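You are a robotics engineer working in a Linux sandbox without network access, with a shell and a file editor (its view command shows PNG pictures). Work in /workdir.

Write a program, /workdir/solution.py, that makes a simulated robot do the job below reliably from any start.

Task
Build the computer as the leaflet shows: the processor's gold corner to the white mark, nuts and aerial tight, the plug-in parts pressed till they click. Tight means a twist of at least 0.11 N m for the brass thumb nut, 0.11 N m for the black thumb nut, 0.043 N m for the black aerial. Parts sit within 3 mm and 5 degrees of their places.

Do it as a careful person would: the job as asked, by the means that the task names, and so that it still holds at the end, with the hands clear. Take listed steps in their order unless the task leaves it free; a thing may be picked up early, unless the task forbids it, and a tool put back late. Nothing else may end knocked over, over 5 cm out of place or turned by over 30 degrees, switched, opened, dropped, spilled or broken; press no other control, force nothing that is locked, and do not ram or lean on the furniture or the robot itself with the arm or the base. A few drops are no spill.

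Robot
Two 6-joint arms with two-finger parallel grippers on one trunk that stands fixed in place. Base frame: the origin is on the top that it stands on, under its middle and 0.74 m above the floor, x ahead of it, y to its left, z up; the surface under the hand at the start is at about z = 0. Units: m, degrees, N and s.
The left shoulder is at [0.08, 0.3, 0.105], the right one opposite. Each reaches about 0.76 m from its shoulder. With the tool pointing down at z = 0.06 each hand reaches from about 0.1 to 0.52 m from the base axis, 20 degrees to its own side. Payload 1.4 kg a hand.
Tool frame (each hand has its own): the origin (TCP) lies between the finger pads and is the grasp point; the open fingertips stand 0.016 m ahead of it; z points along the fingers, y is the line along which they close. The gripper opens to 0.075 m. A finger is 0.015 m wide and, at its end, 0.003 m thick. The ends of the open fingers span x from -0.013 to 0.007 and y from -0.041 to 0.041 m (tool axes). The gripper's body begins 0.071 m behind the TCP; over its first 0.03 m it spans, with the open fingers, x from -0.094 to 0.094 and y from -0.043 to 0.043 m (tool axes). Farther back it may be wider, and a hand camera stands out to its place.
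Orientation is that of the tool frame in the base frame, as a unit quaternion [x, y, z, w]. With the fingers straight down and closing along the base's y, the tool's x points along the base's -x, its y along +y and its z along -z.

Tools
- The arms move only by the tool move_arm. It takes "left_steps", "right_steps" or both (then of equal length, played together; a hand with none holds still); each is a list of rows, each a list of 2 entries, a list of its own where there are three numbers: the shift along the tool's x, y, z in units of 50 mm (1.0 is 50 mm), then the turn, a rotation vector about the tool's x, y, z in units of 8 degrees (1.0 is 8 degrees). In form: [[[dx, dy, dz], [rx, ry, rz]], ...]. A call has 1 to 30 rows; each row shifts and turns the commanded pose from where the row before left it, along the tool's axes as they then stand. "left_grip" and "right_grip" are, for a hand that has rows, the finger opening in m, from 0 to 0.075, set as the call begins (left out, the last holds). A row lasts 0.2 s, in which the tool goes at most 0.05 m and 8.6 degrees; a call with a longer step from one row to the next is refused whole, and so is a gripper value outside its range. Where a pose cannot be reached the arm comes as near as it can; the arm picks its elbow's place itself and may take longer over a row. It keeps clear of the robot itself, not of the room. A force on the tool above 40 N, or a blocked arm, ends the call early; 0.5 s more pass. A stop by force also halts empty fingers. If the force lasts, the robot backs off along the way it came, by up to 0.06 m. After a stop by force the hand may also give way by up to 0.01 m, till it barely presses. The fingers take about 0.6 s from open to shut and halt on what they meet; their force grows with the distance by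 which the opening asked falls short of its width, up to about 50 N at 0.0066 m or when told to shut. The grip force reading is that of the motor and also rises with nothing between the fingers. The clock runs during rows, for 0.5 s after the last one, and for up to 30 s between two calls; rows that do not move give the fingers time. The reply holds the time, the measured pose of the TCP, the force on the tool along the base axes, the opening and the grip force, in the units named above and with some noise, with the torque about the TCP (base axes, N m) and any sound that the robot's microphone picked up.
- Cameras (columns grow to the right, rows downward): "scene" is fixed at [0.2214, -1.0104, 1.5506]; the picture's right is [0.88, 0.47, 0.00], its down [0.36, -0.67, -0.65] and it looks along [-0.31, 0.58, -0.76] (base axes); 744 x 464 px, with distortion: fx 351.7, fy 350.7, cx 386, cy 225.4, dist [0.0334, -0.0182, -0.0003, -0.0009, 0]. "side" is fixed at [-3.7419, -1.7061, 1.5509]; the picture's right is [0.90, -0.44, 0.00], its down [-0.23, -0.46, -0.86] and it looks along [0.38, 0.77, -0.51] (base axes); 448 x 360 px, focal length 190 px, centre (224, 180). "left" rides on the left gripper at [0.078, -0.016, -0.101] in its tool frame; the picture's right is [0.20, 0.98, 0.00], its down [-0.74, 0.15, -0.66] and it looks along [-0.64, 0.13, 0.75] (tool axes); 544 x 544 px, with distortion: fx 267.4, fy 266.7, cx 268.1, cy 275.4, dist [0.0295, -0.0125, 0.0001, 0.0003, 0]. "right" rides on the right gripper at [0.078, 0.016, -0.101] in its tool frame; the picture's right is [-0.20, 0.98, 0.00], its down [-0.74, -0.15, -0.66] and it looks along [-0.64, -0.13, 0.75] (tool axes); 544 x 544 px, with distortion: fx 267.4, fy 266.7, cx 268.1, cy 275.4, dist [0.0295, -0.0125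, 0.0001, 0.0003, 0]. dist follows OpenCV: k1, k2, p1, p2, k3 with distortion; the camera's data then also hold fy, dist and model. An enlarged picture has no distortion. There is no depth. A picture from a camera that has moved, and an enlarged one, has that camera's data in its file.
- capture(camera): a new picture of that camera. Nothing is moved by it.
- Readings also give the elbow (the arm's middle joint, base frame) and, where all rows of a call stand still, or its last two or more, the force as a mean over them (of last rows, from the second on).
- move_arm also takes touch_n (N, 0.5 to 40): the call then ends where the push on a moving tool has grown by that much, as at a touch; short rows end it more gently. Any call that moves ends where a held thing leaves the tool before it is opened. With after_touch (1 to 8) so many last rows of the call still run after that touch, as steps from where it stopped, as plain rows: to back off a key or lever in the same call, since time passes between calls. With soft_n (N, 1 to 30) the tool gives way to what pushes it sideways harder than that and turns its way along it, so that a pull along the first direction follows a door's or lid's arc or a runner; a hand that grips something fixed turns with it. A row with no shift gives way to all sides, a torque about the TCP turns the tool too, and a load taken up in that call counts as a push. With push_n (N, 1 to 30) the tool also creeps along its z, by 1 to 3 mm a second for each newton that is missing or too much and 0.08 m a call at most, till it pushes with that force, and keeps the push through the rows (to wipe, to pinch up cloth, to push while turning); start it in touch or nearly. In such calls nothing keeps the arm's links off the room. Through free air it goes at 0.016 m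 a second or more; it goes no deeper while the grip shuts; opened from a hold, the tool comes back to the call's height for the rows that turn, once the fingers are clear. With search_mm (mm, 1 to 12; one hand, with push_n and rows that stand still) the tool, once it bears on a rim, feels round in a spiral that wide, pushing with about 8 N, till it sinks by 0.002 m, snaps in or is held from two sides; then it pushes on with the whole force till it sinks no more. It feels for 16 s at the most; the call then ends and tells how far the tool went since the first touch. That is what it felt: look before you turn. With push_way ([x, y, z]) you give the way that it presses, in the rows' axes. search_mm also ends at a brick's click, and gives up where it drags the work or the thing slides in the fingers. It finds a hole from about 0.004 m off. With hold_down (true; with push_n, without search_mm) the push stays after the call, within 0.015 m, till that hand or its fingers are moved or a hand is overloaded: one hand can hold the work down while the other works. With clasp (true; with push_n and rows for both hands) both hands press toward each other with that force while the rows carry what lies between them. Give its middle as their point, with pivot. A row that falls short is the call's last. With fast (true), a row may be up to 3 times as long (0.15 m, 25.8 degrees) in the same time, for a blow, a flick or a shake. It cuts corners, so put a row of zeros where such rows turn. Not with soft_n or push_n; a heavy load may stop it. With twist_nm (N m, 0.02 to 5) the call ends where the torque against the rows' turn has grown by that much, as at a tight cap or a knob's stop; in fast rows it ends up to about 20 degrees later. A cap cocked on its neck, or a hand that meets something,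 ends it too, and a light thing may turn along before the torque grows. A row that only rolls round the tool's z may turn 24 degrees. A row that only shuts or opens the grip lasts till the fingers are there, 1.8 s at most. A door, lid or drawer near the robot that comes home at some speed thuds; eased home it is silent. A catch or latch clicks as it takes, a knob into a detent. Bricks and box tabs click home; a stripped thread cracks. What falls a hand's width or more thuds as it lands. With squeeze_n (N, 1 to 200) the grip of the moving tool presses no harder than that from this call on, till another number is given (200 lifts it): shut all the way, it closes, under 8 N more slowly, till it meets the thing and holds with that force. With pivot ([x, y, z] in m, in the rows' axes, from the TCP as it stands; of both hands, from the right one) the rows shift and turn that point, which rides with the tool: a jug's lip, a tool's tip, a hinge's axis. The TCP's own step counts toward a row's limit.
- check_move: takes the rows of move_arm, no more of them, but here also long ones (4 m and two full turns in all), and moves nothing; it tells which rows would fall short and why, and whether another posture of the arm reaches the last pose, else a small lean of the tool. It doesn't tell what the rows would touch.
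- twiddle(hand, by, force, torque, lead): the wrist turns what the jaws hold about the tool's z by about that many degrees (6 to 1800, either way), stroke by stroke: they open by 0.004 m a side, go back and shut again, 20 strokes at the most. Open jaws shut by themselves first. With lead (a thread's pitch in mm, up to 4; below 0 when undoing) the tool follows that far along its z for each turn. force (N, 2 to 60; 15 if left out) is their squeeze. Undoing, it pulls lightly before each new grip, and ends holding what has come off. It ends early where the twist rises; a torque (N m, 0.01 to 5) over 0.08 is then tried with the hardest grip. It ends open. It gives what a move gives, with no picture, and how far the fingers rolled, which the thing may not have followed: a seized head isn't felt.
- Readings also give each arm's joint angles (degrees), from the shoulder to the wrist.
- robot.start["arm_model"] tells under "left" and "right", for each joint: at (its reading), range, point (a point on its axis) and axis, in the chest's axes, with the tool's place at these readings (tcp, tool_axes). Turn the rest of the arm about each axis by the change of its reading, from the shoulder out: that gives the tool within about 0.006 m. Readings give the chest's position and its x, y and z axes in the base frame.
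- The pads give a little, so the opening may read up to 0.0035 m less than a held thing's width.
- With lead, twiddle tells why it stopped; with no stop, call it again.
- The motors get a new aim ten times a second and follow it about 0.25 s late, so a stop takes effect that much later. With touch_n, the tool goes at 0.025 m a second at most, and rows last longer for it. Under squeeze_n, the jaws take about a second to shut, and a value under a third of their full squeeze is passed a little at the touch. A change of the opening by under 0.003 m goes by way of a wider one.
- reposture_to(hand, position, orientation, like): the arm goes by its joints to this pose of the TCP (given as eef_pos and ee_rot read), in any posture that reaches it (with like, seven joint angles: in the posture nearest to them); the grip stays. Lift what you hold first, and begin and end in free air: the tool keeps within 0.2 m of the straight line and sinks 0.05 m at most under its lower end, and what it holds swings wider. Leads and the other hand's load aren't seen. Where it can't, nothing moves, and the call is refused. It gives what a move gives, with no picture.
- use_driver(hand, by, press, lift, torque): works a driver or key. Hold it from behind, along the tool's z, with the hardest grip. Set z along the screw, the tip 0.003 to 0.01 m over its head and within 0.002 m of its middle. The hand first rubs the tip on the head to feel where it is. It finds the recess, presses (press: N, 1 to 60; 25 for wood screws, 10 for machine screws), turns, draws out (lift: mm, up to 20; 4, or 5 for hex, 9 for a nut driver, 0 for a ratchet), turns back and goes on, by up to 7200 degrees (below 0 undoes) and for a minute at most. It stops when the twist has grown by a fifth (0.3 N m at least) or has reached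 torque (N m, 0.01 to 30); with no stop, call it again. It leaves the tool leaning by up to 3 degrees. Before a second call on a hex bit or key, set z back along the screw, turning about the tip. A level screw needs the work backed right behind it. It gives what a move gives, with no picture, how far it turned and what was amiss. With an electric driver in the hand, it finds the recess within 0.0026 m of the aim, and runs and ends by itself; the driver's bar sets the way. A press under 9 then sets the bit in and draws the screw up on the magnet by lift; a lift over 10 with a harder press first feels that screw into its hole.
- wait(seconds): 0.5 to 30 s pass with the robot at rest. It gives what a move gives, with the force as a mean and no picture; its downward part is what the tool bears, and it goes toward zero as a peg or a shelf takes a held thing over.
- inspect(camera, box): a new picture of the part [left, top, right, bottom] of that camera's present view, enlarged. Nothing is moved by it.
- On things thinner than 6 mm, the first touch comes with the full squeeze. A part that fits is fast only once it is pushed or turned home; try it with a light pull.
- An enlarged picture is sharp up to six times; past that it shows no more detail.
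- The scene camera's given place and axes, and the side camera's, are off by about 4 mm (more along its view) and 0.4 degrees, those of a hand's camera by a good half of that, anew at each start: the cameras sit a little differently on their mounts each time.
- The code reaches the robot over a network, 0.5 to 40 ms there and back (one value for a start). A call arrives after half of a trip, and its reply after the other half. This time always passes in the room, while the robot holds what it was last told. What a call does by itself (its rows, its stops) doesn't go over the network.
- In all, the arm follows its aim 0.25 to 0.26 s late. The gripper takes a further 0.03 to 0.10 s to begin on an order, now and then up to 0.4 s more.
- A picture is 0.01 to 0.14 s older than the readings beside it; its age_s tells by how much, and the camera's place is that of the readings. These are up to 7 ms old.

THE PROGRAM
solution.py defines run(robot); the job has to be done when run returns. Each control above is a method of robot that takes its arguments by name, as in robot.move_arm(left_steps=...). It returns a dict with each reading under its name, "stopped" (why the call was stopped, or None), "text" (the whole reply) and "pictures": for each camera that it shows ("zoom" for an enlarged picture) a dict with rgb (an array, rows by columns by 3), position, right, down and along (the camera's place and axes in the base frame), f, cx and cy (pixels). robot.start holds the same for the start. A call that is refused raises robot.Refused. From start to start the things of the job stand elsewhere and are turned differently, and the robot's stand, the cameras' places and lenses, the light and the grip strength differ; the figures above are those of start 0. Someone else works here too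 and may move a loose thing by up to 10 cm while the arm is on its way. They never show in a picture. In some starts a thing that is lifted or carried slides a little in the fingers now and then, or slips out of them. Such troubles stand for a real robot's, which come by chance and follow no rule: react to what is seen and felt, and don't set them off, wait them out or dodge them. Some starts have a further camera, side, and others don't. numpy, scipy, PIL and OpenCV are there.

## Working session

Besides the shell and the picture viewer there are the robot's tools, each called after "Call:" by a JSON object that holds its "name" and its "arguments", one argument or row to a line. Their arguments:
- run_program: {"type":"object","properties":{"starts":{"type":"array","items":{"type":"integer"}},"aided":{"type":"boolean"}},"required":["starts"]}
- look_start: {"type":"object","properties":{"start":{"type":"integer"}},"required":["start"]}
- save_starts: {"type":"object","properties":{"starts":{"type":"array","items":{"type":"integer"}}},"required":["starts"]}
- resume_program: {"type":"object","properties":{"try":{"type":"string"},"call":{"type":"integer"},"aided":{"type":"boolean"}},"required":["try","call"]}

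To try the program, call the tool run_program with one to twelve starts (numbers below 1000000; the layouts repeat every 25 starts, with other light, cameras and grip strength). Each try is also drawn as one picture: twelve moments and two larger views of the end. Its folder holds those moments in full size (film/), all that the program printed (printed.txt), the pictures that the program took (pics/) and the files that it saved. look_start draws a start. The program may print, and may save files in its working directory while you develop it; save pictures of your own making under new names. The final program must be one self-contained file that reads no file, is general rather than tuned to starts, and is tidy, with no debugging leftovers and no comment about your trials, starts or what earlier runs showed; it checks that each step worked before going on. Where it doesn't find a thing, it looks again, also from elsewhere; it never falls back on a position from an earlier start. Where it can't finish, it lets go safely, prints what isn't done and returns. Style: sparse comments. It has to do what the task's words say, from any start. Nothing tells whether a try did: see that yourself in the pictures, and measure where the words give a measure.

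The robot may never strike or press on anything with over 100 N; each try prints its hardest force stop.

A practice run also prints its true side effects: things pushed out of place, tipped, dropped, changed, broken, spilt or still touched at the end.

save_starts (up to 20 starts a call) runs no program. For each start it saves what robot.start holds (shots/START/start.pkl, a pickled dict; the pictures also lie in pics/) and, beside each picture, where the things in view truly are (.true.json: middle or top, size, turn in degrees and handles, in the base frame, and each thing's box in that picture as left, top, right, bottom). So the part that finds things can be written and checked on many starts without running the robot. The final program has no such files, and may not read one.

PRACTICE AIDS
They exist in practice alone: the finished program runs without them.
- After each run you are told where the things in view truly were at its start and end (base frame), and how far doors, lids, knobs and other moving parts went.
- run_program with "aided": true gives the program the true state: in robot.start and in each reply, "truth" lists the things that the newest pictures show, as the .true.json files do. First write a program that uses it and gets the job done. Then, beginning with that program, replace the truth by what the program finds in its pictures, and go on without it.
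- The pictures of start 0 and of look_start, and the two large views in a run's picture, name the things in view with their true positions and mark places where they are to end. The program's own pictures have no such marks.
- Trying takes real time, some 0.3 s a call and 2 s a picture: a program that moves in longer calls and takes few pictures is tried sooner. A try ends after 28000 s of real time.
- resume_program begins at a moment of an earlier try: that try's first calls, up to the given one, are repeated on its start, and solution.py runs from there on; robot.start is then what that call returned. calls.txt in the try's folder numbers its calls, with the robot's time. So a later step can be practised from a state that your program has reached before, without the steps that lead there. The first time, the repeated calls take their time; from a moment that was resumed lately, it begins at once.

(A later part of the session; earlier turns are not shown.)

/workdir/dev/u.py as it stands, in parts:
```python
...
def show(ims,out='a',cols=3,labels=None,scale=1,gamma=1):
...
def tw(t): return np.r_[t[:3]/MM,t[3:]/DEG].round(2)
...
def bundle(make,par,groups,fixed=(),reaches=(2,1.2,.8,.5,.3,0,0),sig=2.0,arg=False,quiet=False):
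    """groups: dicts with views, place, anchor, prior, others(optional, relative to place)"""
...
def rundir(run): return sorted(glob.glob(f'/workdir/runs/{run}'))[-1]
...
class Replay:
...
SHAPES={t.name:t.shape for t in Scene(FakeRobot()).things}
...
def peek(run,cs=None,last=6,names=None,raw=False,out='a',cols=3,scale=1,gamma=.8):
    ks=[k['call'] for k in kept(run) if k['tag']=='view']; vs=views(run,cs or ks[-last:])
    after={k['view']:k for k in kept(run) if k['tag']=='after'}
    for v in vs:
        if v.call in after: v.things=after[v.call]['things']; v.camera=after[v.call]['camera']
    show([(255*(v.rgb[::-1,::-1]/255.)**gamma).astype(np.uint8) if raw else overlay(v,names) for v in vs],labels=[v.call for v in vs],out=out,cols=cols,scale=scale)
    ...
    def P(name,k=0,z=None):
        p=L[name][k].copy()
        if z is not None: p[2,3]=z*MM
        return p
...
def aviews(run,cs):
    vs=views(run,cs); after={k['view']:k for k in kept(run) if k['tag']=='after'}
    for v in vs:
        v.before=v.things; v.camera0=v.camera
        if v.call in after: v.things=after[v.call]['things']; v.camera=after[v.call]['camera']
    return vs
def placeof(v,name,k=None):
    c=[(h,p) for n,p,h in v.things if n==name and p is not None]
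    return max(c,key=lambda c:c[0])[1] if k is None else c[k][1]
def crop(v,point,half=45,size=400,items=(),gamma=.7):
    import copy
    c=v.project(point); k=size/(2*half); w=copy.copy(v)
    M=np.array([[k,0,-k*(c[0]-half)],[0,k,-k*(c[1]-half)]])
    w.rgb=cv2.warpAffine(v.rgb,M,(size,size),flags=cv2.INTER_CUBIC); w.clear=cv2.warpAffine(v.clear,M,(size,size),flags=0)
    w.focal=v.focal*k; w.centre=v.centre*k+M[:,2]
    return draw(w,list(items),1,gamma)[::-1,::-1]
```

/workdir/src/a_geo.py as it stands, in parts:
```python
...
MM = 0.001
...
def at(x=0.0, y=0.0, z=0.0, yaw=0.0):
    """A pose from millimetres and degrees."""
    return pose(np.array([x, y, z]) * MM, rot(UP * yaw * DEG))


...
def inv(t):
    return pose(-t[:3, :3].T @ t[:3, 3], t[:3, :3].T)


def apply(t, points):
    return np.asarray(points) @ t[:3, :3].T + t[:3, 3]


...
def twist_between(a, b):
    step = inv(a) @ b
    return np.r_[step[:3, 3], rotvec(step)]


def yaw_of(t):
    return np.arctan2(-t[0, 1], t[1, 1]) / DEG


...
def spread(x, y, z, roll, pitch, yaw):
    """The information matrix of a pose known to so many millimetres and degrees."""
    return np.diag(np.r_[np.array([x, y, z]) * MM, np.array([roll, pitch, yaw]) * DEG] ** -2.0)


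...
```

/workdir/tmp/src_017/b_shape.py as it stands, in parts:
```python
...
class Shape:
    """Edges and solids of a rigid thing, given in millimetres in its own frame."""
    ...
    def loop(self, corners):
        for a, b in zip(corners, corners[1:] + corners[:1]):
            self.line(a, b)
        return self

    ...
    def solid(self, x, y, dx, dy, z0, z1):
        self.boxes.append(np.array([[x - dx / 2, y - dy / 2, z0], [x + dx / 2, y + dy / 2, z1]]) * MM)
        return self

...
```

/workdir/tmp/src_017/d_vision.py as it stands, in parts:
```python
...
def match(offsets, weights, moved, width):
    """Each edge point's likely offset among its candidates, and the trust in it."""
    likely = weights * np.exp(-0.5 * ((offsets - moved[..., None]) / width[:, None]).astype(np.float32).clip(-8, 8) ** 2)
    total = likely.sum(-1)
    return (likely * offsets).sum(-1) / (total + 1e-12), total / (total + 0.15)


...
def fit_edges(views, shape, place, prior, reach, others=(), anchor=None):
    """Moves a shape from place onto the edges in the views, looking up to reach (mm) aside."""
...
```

```bash
cd /workdir; W=200 dev/lg 020_start26 "processor" | grep -vE 'stroke|back' | awk '/press/{n++; if(n%5)next} {print}' | sed '/===== heat/q' | head -90
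```

```text
[114] ===== processor 156.1
[115] choose processor 3.15 (0 0 7.7 0 -4 0) [30.0, 2.1] (-37 18 105 55 93 79)
[120] spot processor 0.99 0.7 (-0.3 0.66 -0.24 -0.07 0.1 0.86)
[130] shut 36.4 (0.22 0.23 0.7 -0.09 -0.1 -0.05)
[136] base 0.71 0.71 (-1.56 0.64 -0.85 -0.28 0.18 -0.2)
[136] held 0.65 (-0.5 -0.23 1.16 -0.01 -0.02 0.14) 0.76 (-0.74 -0.13 -0.03 -0.04 2.7 0.08)
[140] base 0.75 0.75 (-0.56 0.6 0.09 -0.03 -0.05 -0.05)
[140] held 0.68 (0.04 -0.02 -0.07 0.01 0.01 -0.01) 0.73 (-0.17 0.1 -1.32 0 2.76 -0.13)
[140] TRUE  (350 85 35) yaw -90.0 tilt 1 (33 37) 
[153]   press 2.5 (-0.13 -0.46 2.15) (0.37 -0.16 0.08) (1 -0.8 3.7)
[158]   press 2.5 (-0.92 0.89 1.99) (0.27 -0.51 -0.04) (-1.6 2.8 3.3)
[163]   press 2.5 (2.14 -0.68 2.19) (0.14 -0.51 0.07) (2.8 -1.6 3.5)
[168]   press 2.5 (-2.01 0.9 2.11) (0.38 -0.4 -0.04) (-1.6 3.3 2.1)
[168] MISSED (0, 0)
[173] base 0.73 0.73 (0.83 -0.69 -0.03 -0.06 0.01 0.18)
[173] held 0.68 (-0.02 0.01 0.05 0 -0.02 0.02) 0.74 (-0.47 0.08 -0.69 0.01 2.34 -0.02)
[173] TRUE  (350 82 36) yaw -90.0 tilt 1 (33 38) 
[185]   press 2.5 (-1.15 -0.19 2.52) (0.67 0.1 -0.07) (2.1 -1.5 1.7)
[190]   press 2.5 (-1.79 0.8 2.33) (0.79 0.31 0.17) (-2.4 1.7 2)
[195]   press 2.5 (2.75 -0.64 2.54) (0.55 0.34 0.05) (1.9 -1.3 2.1)
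[200]   press 2.5 (-2.44 0.52 2.08) (0.56 0.21 0.05) (-2.8 2.7 1.4)
[200] MISSED (0, 0)
[205] base 0.74 0.74 (-0.35 0.27 0.48 0.09 0.03 0)
[205] held 0.67 (0.04 0.01 -0.1 0 0.03 0.06) 0.71 (-0.37 0.11 -0.88 -0.04 2.41 -0.12)
[205] TRUE  (349 83 34) yaw -90.0 tilt 1 (32 37) 
[218]   press 2.5 (-1.07 -0.31 1.51) (0.46 0.57 -0.12) (-2.2 1 2.5)
[223]   press 2.5 (-1.67 0.87 1.41) (0.58 0.67 0) (-2.7 2 2.1)
[228]   press 2.5 (1.85 -0.52 1.59) (0.8 0.9 0.12) (1.3 -1.6 3.1)
[233]   press 2.5 (-2.34 1.13 1.63) (1.4 1.59 -0.21) (-2.4 2.2 1.4)
[233] MISSED (np.float64(1.2), np.float64(0.0))
[238] base 0.74 0.74 (-0.25 -0.1 -0.11 -0.07 0.01 -0.01)
[238] held 0.68 (-0.01 0 0.05 0 -0.01 -0.01) 0.75 (-0.48 0.06 -0.65 0.04 2.38 0.01)
[238] TRUE  (350 83 35) yaw -90.0 tilt 1 (33 38) 
[251]   press 2.5 (-0.61 -0.3 1.91) (0.64 0.58 0) (-3.2 1.8 0.4)
[256]   press 2.5 (-1.48 0.57 1.58) (0.65 0.57 -0.11) (-2.7 2 1.1)
[261]   press 2.5 (2.31 -0.58 2.01) (0.64 0.47 -0.12) (2 -0.9 2.2)
[266]   press 2.5 (-2.45 0.55 1.77) (0.65 0.57 0) (-2 1.4 0.5)
[266] MISSED (np.float64(0.37082039324993693), np.float64(1.141267819554184))
[271] base 0.74 0.74 (0.07 0.29 -0.23 0.01 0.1 -0.14)
[271] held 0.66 (-0.01 0 0.02 0 -0.01 0) 0.74 (-0.36 0.09 -0.91 -0.04 2.51 -0.11)
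[271] TRUE  (350 82 37) yaw -90.0 tilt 0 (35 40) 
[283]   press 2.5 (-0.47 -0.2 3.11) (0.51 0.56 0.02) (-2 1.1 1)
[288]   press 2.5 (-1.37 0.86 2.8) (0.52 0.67 -0.09) (-2.1 2.2 1.6)
[293]   press 2.5 (2.84 -1.64 1.92) (0.17 0.11 -0.22) (2.7 -1.3 4.2)
[298]   press 2.5 (-1.8 0.42 1.98) (0.28 -0.25 0.01) (-1.5 2.6 2.1)
[298] MISSED (np.float64(-0.9708203932499367), np.float64(0.7053423027509679))
[303] base 0.73 0.72 (0.15 -0.2 -0.01 -0.02 -0.2 0.25)
[303] held 0.65 (0.05 -0.01 -0.05 0 -0.01 0.04) 0.75 (-0.5 0.06 -0.6 0 2.24 0.04)
[303] TRUE  (351 82 38) yaw -90.0 tilt 0 (36 41) 
[316]   press 2.5 (-0.38 -0.57 1.83) (0.3 -0.33 0.04) (-1.5 0.7 2.2)
[321]   press 2.5 (-0.85 0.82 1.67) (0.08 -0.44 -0.08) (0.6 1.2 3.8)
[326]   press 2.5 (1.96 -0.9 1.87) (0.07 -0.56 0.03) (2.6 -2.6 4.5)
[331]   press 2.5 (-1.76 1.14 1.73) (0.54 -0.58 0.04) (-1.6 1.6 2.4)
[331] MISSED (np.float64(-0.9708203932499371), np.float64(-0.7053423027509677))
[336] base 0.76 0.76 (0.66 -0.96 0 0.05 0.1 0)
[336] held 0.67 (0.04 -0.01 -0.05 0.01 -0.02 -0.02) 0.75 (-0.52 0.05 -0.58 0.05 2.18 0)
[336] TRUE  (349 81 35) yaw -90.0 tilt 0 (33 38) 
[348]   press 2.5 (-0.29 -0.91 2.59) (-0.2 -0.06 -0.1) (1 -0.9 3)
[353]   press 2.5 (-0.85 0.81 2.85) (-0.32 -0.18 -0.1) (0.2 0.6 3.1)
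[358]   press 2.5 (1.72 0.29 1.98) (-0.33 -0.18 0.13) (1.9 -1.7 3.9)
[363]   press 2.5 (-3.01 1.31 1.59) (0.38 0.37 -0.09) (-1.6 2.2 1.2)
[363] MISSED (np.float64(0.37082039324993665), np.float64(-1.1412678195541843))
[364] RETRY the processor does not go in
[379] choose processor 5.17 (0 0 7.7 0 0 0) [2.4, 2.1] (-38 18 104 56 89 78)
[383] spot processor 0.99 0.69 (0.69 0.05 -0.36 -0.07 0.1 0.06)
[389] shut 36.4 (0.17 -0.09 1.12 -0.31 -0.38 -0.22)
[395] base 0.71 0.71 (-2.23 0.86 -0.76 -0.2 0.03 -0.3)
[395] held 0.59 (-0.77 -0.26 1.38 -0.01 -0.02 0) 0.79 (-0.73 -0.16 -0.53 -0.01 3.56 0.03)
[395] SLID
[399] base 0.72 0.72 (0.13 -0.85 0.5 -0.12 -0.02 0.32)
[399] held 0.8 (0.02 0.02 -0.08 -0.01 0.01 0) 0.78 (-0.15 0.02 0.3 0.04 -0.32 0)
[399] TRUE  (350 82 37) yaw -90.0 tilt 3 (34 40) 
[417] base 0.66 0.66 (-0.37 0.05 -0.01 0.12 -0.14 -0.05)
[417] check processor 0.75 (1.07 0.77 -0.68 0.23 -1.89 -0.32)
[417] TRUE  (350 83 27) yaw -90.0 tilt 0 (25 29) 
[417] ===== heat sink 450.8
```

```bash
cd /workdir && ./py <<E
peek('020_start26',[135,136,140,398,399,417],raw=True)
E
```

```text
(no output)
```

View /workdir/tmp/a.png

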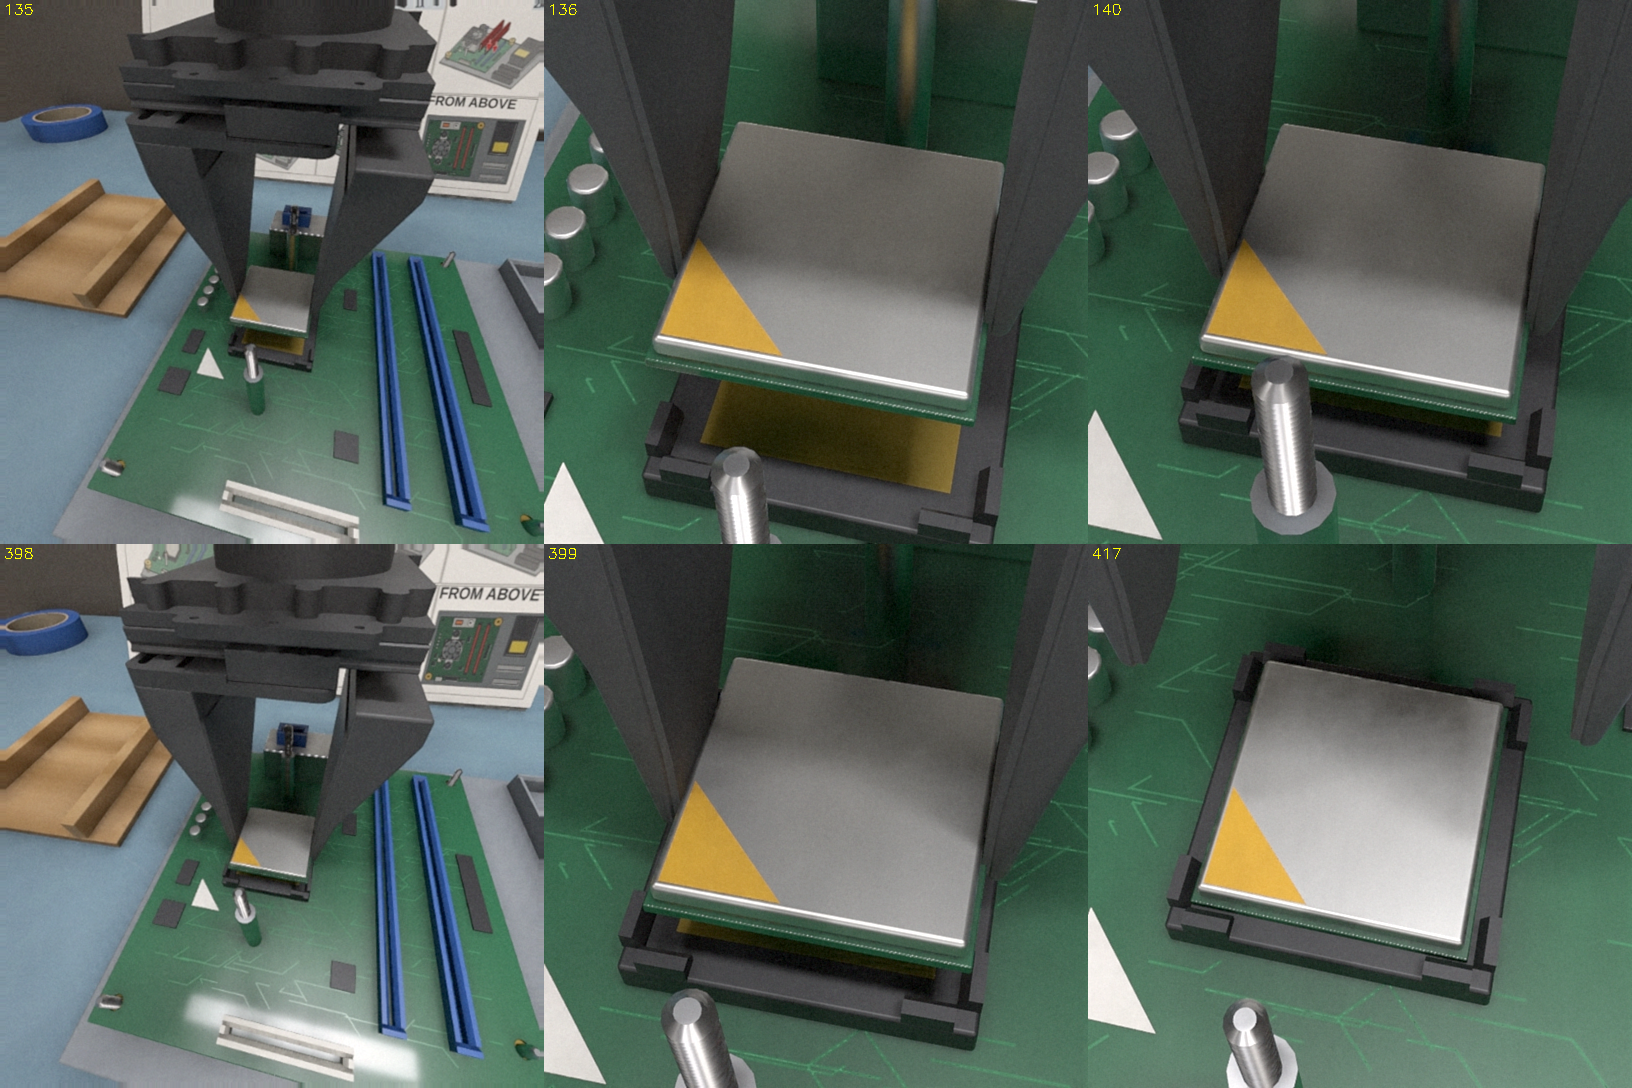

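```bash
cd /workdir && grep -h "check processor" runs/020*/log.txt; for f in runs/020*/log.txt; do sed -n '/===== processor/,/===== heat/p' $f | grep -E 'held|shut' | head -2 | tr '\n' ' '; sed -n '/===== processor/,/===== heat/p' $f | grep -E 'press' | awk '{printf "%s ", $6}' | cut -c1-60; echo; done; ./py <<E
ims=[]
for run,c in (('020_start26',417),('020_start6',176)):
    v=aviews(run,[c])[0]; B=placeof(v,'main board'); P=B@at(0,28,5.3)
    ims.append(crop(v,apply(P,[0,0,.002]),200,800,[(SHAPES['processor'],P),(SHAPES['main board'],B)]))
show(ims)
E
```

```text
[154] check processor 0.76 (0.7 0.59 -0.27 0.25 -1.81 -0.64)
[417] check processor 0.75 (1.07 0.77 -0.68 0.23 -1.89 -0.32)
[153] check processor 0.65 (0.5 0.07 -0.69 0.2 -1.59 0.03)
[262] check processor 0.74 (0.71 0.83 -1.01 -0.67 -1.53 -0.3)
[154] check processor 0.68 (0.93 0.38 -0.75 0.3 -1.64 -0.32)
[155] check processor 0.65 (0.65 0.21 -0.84 0.31 -1.34 -0.07)
[184] check processor 0.57 (0.39 0.24 -0.24 -0.51 -1.48 -0.06)
[176] check processor 0.75 (0.93 0.37 -1.01 -0.42 -1.44 -0.1)
[300] check processor 0.73 (0.82 0.13 -0.46 0.88 -2.74 0.07)


[126] shut 36.3 (0.25 -0.74 0.13 -0.49 -0.09 -0.22) [132] held 0.52 (-2.1 -0.44 1.53 -0.07 0.05 0.37) 0.77 (-1.73 -0.51 0.03 -0.32 2.1 0.3) 0.25) 0.35) -0.14) 0.75) 

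[130] shut 36.4 (0.22 0.23 0.7 -0.09 -0.1 -0.05) [136] held 0.65 (-0.5 -0.23 1.16 -0.01 -0.02 0.14) 0.76 (-0.74 -0.13 -0.03 -0.04 2.7 0.08) 2.26) 2.26) 2.26) 2.16) 2.15) 2.14) 1.98) 2.07) 1.97) 1.99) 

[125] shut 36.3 (-0.13 0.21 0.53 -0.34 0.01 0.04) [131] held 0.59 (-1.93 -0.14 1.06 0 0.04 -0.08) 0.7 (-1.51 -0.17 -0.32 0.08 1.8 0.04) 1.2) 1.1) 0.81) 1.42) 


[123] shut 36.3 (0.4 -0.47 2.05 -0.23 0.07 -0.13) [129] held 0.64 (-1.39 0.12 -0.19 0.07 0.02 -0.79) 0.76 (-0.99 0.16 -1.45 0.61 1.59 -0.47) 1.75) 1.65) 1.75) 1.75) 1.75) 1.75) 1.77) 1.66) 1.66) 1.56) 

[125] shut 36.3 (-0.12 -0.27 0.79 -0.06 0.02 0.16) [131] held 0.64 (0.05 -0.03 1 0.04 -0.02 -0.4) 0.71 (0.3 -0.02 -0.05 0.37 1.33 -0.21) 1.25) 1.05) 1.05) 0.74) 1.44) 

[123] shut 36.4 (0.23 0.29 0.34 -0.06 0.02 -0.15) [129] held 0.63 (-1.25 -0.25 1.5 -0.05 0.06 0.27) 0.77 (-0.81 -0.34 0.02 -0.03 1.87 0.39) 1.55) 1.45) 1.45) 1.25) 1.25) 1.25) 0.75) 1.61) 

[146] shut 36.3 (0.58 1.27 1.21 -0.18 -0.13 0.04) [152] held 0.65 (-0.21 -0.12 1.45 0.02 -0.02 -0.25) 0.76 (0.15 -0.14 0.25 0.23 1.45 -0.13) 1.61) 1.61) 1.61) 1.51) 1.52) 1.62) 1.62) 1.62) 1.51) 1.3) 1

[128] shut 36.2 (0.57 -0.09 0.46 -0.39 0.07 0.24) [134] held 0.62 (-0.97 -0.38 1.36 -0.07 0.04 0.54) 0.75 (-1.12 -0.33 0.07 -0.36 2.82 0.38) 2.57) 2.58) 2.58) 2.49) 2.49) 2.6) 2.37) 2.32) 2.25) 2.26) 2

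[268] shut 36.3 (0.39 0.59 0.04 -0.42 -0.06 0.03) [274] held 0.57 (-1.07 -0.26 0.85 -0.05 0 0.21) 0.78 (-1.44 -0.25 -0.21 -0.12 2.75 0.31) -0.22) -0.31) -0.39) -0.91) -1.17) -1.57) -1.66) -0.04) 
```

View /workdir/tmp/a.png

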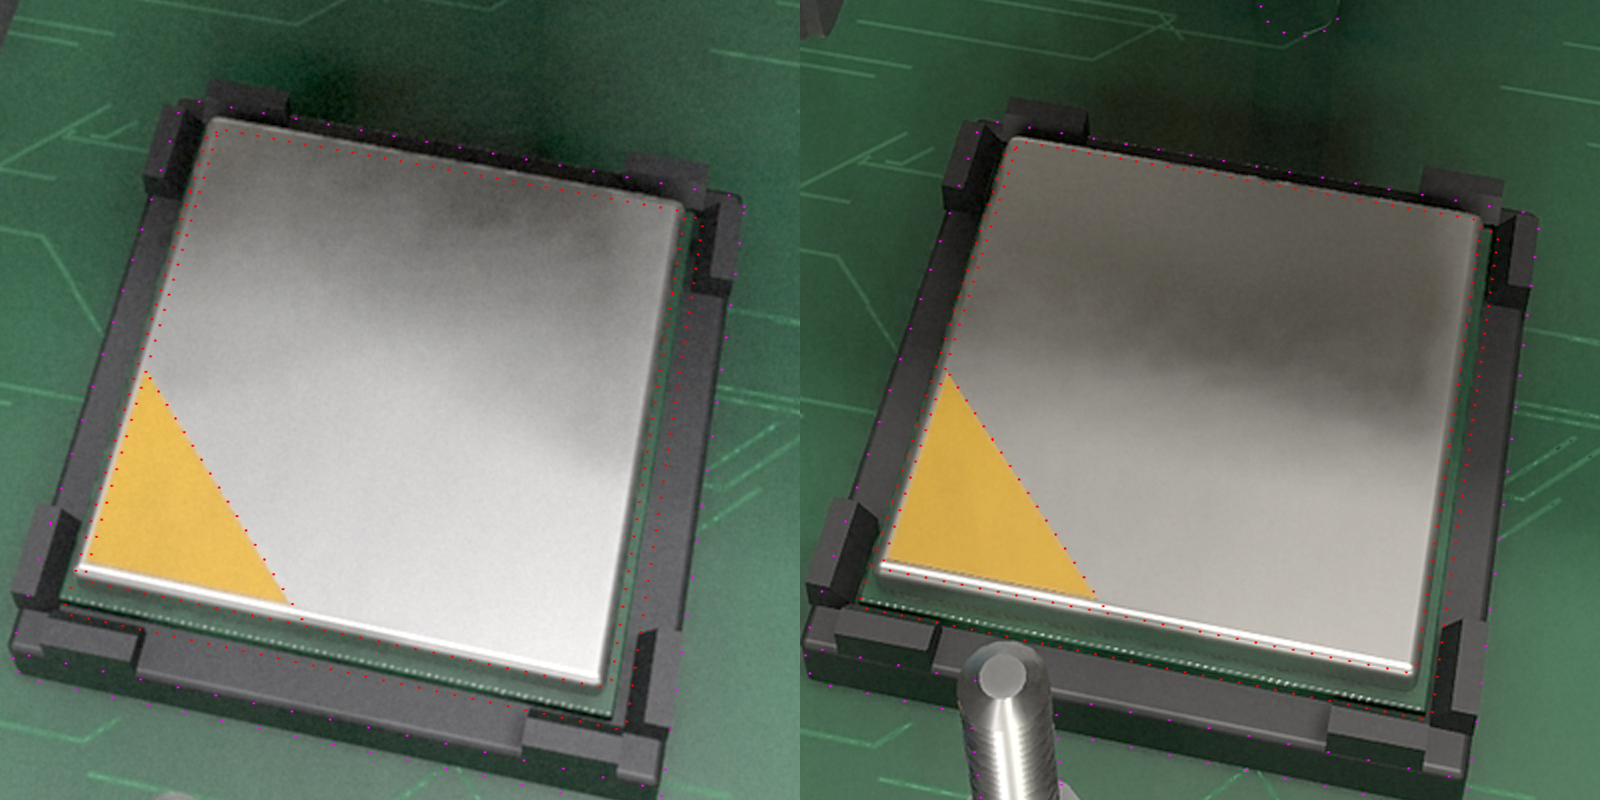

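```bash
cd /workdir && cat >> dev/u.py <<'E'
def tagged(run,step,tag):
    import re
    out=[];on=False
    for l in open(rundir(run)+'/log.txt'):
        if '=====' in l: on=step in l
        m=re.match(r'\[(\d+)\] '+tag,l)
        if on and m: out.append(int(m.group(1)))
    return out
def runs(pat): return [d.split('/')[-1] for d in sorted(glob.glob('/workdir/runs/'+pat))]
E
./py <<'E'
G=[]
for run in runs('020*'):
    for tag in ('spot','held','check'):
        cs=tagged(run,'processor',tag)
        if not cs: continue
        v=aviews(run,[cs[0]])[0]; P=placeof(v,'processor')
        A={'spot':lambda:at(*P[:2,3]/MM,16,yaw_of(P)),'check':lambda:placeof(v,'main board')@at(0,28,5.3),'held':lambda:v.camera@inv(v.camera0)@[p for n,p,h in v.before if n=='processor'][0]}[tag]()
        pr=spread(2,2,.8,.2,.2,2) if tag!='held' else spread(1.5,.3,1,.3,.6,1)
        G.append(dict(views=[v],place=fit_edges([v],SHAPES['processor'],A,pr,3).place,anchor=A,prior=pr,tag=tag,run=run))
def make(p):
    s=Shape(1.2); s.fractions=lambda l:(np.arange(28 if l>25 else 14)+.5)/(28 if l>25 else 14)
    s.solid(0,0,36,36,0,.5).solid(0,0,34,34,0,3.7)
    s.loop([(-p['sn'],-p['sr'],p['zs']),(p['sf'],-p['sr'],p['zs']),(p['sf'],p['sl'],p['zs']),(-p['sn'],p['sl'],p['zs'])])
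    s.loop([(-p['ln'],-p['lr'],4),(p['lf'],-p['lr'],4),(p['lf'],p['ll'],4),(-p['ln'],p['ll'],4)])
    s.loop([(-p['g'],p['g'],4),(-p['g'],p['h'],4),(-p['h'],p['g'],4)])
    return s
par=bundle(make,dict(sn=19,sr=19,sf=19,sl=19,zs=.9,ln=17.6,lr=17.6,lf=17.6,ll=17.6,g=17,h=3),G,fixed=('sf','sl'),reaches=(.8,.6,.5,.3,0,0),sig=.5)
for g in G:
    f=fit_edges(g['views'],make(par),g['place'],spread(3,3,3,3,3,3),1,anchor=g['anchor'])
    print(g['run'],g['tag'],tw(twist_between(g['anchor'],g['place'])),tw(twist_between(g['anchor'],f.place)),round(f.merit,2))
pickle.dump([{k:v for k,v in g.items() if k!='views'} for g in G],open('/workdir/tmp/G.pkl','wb'))
E
```

```text
sn=19.81, sr=18.37, zs=0.98, ln=18.68, lr=17.00, lf=16.93, ll=18.23, g=18.20, h=3.38
share [0.98 0.96 0.92 0.99 0.93 0.93 0.98 0.95 0.89 0.95 0.86 0.91 0.96 0.93 0.89 0.99 0.95 0.88 0.99 0.93 0.84 0.96 0.96 0.89 1.   0.89 0.79] rms 0.42
020_start2 spot [ 0.61 -0.61  1.15 -0.04  0.19 -0.02] [ 0.53 -0.63  1.28 -0.16  0.34 -0.03] 0.63
020_start2 held [-0.47 -0.2   0.05 -0.26 -1.14  0.34] [-0.52 -0.31  0.12 -0.89 -1.15 -0.03] 0.72
020_start2 check [ 1.55 -0.06 -0.4   0.06 -0.08 -0.69] [ 1.61 -0.03 -0.52  0.29 -0.2  -0.64] 0.73
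020_start26 spot [ 0.54 -0.61  0.03 -0.1   0.31 -0.03] [ 0.44 -0.64  0.18 -0.31  0.52 -0.07] 0.72
020_start26 held [ 1.06 -0.35 -0.06  0.18 -0.79  0.37] [ 1.18 -0.23 -0.21  0.83 -0.93  0.77] 0.66
020_start26 check [ 1.97  0.15 -1.09 -0.05  0.05 -0.36] [ 1.99  0.15 -1.14 -0.26  0.07 -0.42] 0.66
020_start29 spot [ 0.58 -0.61  0.32 -0.08  0.18  0.03] [ 0.51 -0.63  0.44 -0.26  0.32 -0.  ] 0.73
020_start29 held [-0.3  -0.45 -0.31  0.11 -0.97  0.03] [-0.23 -0.4  -0.38  0.38 -1.07  0.18] 0.67
020_start29 check [ 1.29 -0.57 -0.61  0.05 -0.38  0.08] [ 1.4  -0.5  -0.78  0.54 -0.66  0.27] 0.68
020_start33 spot [ 0.65 -0.62 -0.28 -0.13  0.24 -0.05] [ 0.57 -0.64 -0.16 -0.37  0.4  -0.09] 0.62
020_start33 held [-0.86 -0.62 -0.03  0.42  0.09 -0.66] [ 0.49 -0.33 -1.72  2.51 -1.14  0.65] 0.68
020_start33 check [ 1.5   0.24 -0.99 -0.04 -0.28 -0.01] [ 1.7   0.27 -1.33 -0.24 -0.6  -0.13] 0.65
020_start34 spot [ 1.03 -0.58 -1.08  0.03  0.37 -0.09] [ 0.96 -0.59 -0.97  0.03  0.59 -0.07] 0.64
020_start34 held [ 1.36 -0.58  0.1   0.25 -0.54 -0.34] [ 1.56 -0.28 -0.14  1.81 -0.76  0.65] 0.7
020_start34 check [ 1.69 -0.26 -0.69  0.09 -0.28 -0.24] [ 1.82 -0.18 -0.89  0.67 -0.54 -0.03] 0.67
020_start37 spot [ 0.68 -0.62 -0.18 -0.1  -0.04  0.01] [ 0.69 -0.62 -0.19 -0.27 -0.07 -0.04] 0.69
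020_start37 held [ 0.5  -0.26 -0.04  0.11 -1.14  0.58] [ 0.6  -0.24 -0.15  0.23 -1.27  0.62] 0.67
020_start37 check [ 1.62 -0.41 -1.07  0.   -0.26 -0.16] [ 1.66 -0.3  -1.13  0.8  -0.43  0.19] 0.65
020_start38 spot [ 0.62 -0.63 -0.52 -0.18  0.16 -0.06] [ 0.56 -0.65 -0.41 -0.46  0.28 -0.11] 0.7
020_start38 held [ 1.09 -0.47  0.55  0.23 -0.58 -0.15] [ 1.19 -0.35  0.44  0.86 -0.69  0.24] 0.69
020_start38 check [ 1.45 -0.21 -0.58  0.02 -0.36  0.59] [ 1.59 -0.06 -0.8   0.88 -0.68  0.99] 0.68
020_start6 spot [-0.41 -0.6   1.89 -0.02  0.2   0.01] [ 0.9  -0.62 -0.49 -0.39 -0.47 -0.05] 0.75
020_start6 held [ 0.81 -0.24 -0.1  -0.18 -0.99  0.67] [ 0.84 -0.26 -0.11 -0.38 -1.05  0.57] 0.68
020_start6 check [ 1.7  -0.21 -0.86  0.03 -0.33  0.21] [ 1.89 -0.18 -1.16  0.04 -0.62  0.13] 0.66
020_start7 spot [ 0.65 -0.62  0.54 -0.1   0.17 -0.02] [ 0.59 -0.64  0.65 -0.27  0.3  -0.05] 0.7
020_start7 held [-0.11 -0.27  0.63 -0.06  0.8   0.39] [-0.21 -0.32  0.74 -0.19  0.91  0.31] 0.69
020_start7 check [ 1.78 -0.47 -0.47  0.2  -0.17 -0.02] [ 1.8  -0.42 -0.5   0.82 -0.28  0.17] 0.56
```

```bash
cd /workdir && for f in runs/020*/log.txt; do awk -v f=$f '/=====/{s=$3" "$4} /held \(|held [0-9]/{h=$0} /SLID/{print f,s,h}' $f | cut -c6-200; done; echo; W=170 dev/lg 020_start38 "main board" | sed '/===== proc/q'; W=170 dev/lg 020_start33 "power" | sed '/===== fan/q'
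```

```text
020_start2/log.txt processor 159.7 [132] held 0.52 (-2.1 -0.44 1.53 -0.07 0.05 0.37) 0.77 (-1.73 -0.51 0.03 -0.32 2.1 0.3)
020_start26/log.txt processor 156.1 [395] held 0.59 (-0.77 -0.26 1.38 -0.01 -0.02 0) 0.79 (-0.73 -0.16 -0.53 -0.01 3.56 0.03)
020_start38/log.txt processor 180.6 [156] held 0.65 (0.02 -0.02 -0.03 0 0 -0.02) 0.8 (0.33 -0.02 -1.15 0.19 1.42 0.12)
020_start6/log.txt power supply [613] held 0.58 (-1.47 -0.01 -0.68 0.1 0.04 0.2) 0.75 (-0.18 0.08 -2.54 0.36 1.11 -0.3)
020_start7/log.txt processor 306.2 [274] held 0.57 (-1.07 -0.26 0.85 -0.05 0 0.21) 0.78 (-1.44 -0.25 -0.21 -0.12 2.75 0.31)

[72] ===== main board 80.4
[73] choose main board 2.18 (72 8 14 0 0 -90) [30.0, 18.4] (10 42 66 74 89 -81)
[76] spot main board 0.95 0.79 (0.92 -0.27 0.25 0.04 -0.35 -0.11)
[85] shut 23.7 (-0.11 -0.3 -0.58 0.5 0.06 -0.08)
[89] >> move_arm 130.9 stopped in row 9 (left hand): the held thing left the tool; the commanded pose is now the measured one stopped in row 9 (left hand): the held thing
[90] RETRY the main board slipped out of the fingers
[96] find main board 0.72 (449.08 234.05 23.93 -0.22 -0.11 -5.58)
[97] choose main board 4.28 (72 8 14 0 0 -90) [8.2, 18.4] (13 49 53 79 88 -82)
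[100] spot main board 0.95 0.79 (1.15 1.42 0.42 0.06 -0.44 -0.14)
[106] shut 23.7 (-0.1 0.3 1.37 0.65 -0.03 -0.1)
[111] base 0.73 0.7 (-1.27 1.56 1.86 0.22 -0.28 0)
[111] held 0.77 (-0.75 0.25 0.15 0.35 -0.13 0.07) 0.77 (-0.86 0.24 0.63 0.62 -0.18 0.12)
[114] base 0.69 0.68 (0.03 0.47 -0.59 -0.03 0.28 -0.03)
[114] held 0.77 (0.02 0.03 0.03 0.02 0.03 -0.01) 0.78 (-0.07 0.04 0.53 0.3 0.01 0.03)
[114] TRUE  (351 53 69) yaw -90.0 tilt 0 (40 98) 
[126]   press 4 (1.19 -0.25 -0.75) (-0.04 0.11 -0.08) (-3.1 3.1 0.7)
[127]   press 4 (1.29 -0.25 -0.75) (-0.04 0.11 -0.08) (-1.4 0.4 1.8)
[128]   press 7 (1.1 -0.58 -1.24) (-0.12 0.03 -0.24) (-2.9 2.9 3.8)
[129]   press 0 (0 0.43 -0.44) (-0.12 0.03 -0.24) (0.6 -0.2 -0.4)
[134] base 0.69 0.69 (-0.32 -1.27 -0.69 0.11 0.12 0)
[134] check main board 0.78 (-0.05 0.29 0.21 0.12 -0.2 -0.04)
[134] TRUE  (349 55 46) yaw -90.0 tilt 0 (18 74) 
[134] ===== processor 180.6
[305] ===== power supply 349.5
[311] choose power supply 0.69 (0 0 34 0 12 0) [30.0] (73 1 126 63 91 -11)
[311] fetch (224.8 -438.3 0 0 0 -40) 30.0
[314] spot power supply 0.85 0.62 (-1.37 -2.4 -1.59 0 0.02 -0.08)
[321] shut 54.9 (0.39 -0.72 -0.17 -0.24 -0.28 -0.2)
[325] >> move_arm 372.8 stopped in row 7 (right hand): the held thing left the tool; the commanded pose is now the measured one stopped in row 7 (right hand): the held th
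[326] RETRY the power supply slipped out of the fingers
[332] find power supply 0.66 (131.96 -138.76 -1.39 -0.26 0.35 75.95)
[333] choose power supply 1.15 (0 0 34 0 0 0) [30.0, 17.5] (70 -8 130 56 90 -9)
[336] spot power supply 0.84 0.62 (-0.15 -0.23 -1.9 -0.04 0.24 0.11)
[343] shut 54.9 (-0.33 -0.07 0.17 -0.07 -0.07 -0.25)
[349] base 0.57 0.44 (-0.33 0.03 0.69 0.11 -0.05 0.13)
[349] held 0.75 (-0.47 0.02 0.47 0.02 -0.3 -0.43) 0.75 (-0.45 0.02 0.43 0.01 -0.47 -0.43)
[353] base 0.63 0.62 (-0.92 0.35 -1.48 -0.69 -0.54 -0.18)
[353] held 0.79 (0.01 0 -0.03 0.03 -0.05 -0.01) 0.78 (0 0 0 0.13 -0.18 -0.01)
[353] TRUE  (392 -98 42) yaw -90.0 tilt 0 (20 65) 
[364]   press 4 (-0.07 -0.03 1.65) (0.02 -0.34 -0.17) (-3.1 -2.5 -1.5)
[365]   press 4 (0.13 0.36 1.66) (0.13 -0.34 -0.16) (0.8 -0.2 0.8)
[366]   press 7 (0.82 -0.05 0.79) (0.49 -0.33 -0.16) (1.5 0.9 4.6)
[367]   press 0 (-0.38 0.33 1.9) (0.6 -0.21 -0.17) (0.9 -0.6 -2.9)
[372] base 0.59 0.59 (-1.22 -0.25 0.98 0.97 0.56 0.1)
[372] check power supply 0.75 (0.13 -0.16 0.57 -0.25 0.68 -0.22)
[372] TRUE  (392 -99 32) yaw -90.0 tilt 0 (9 54) 
[372] ===== fan 420.4
```

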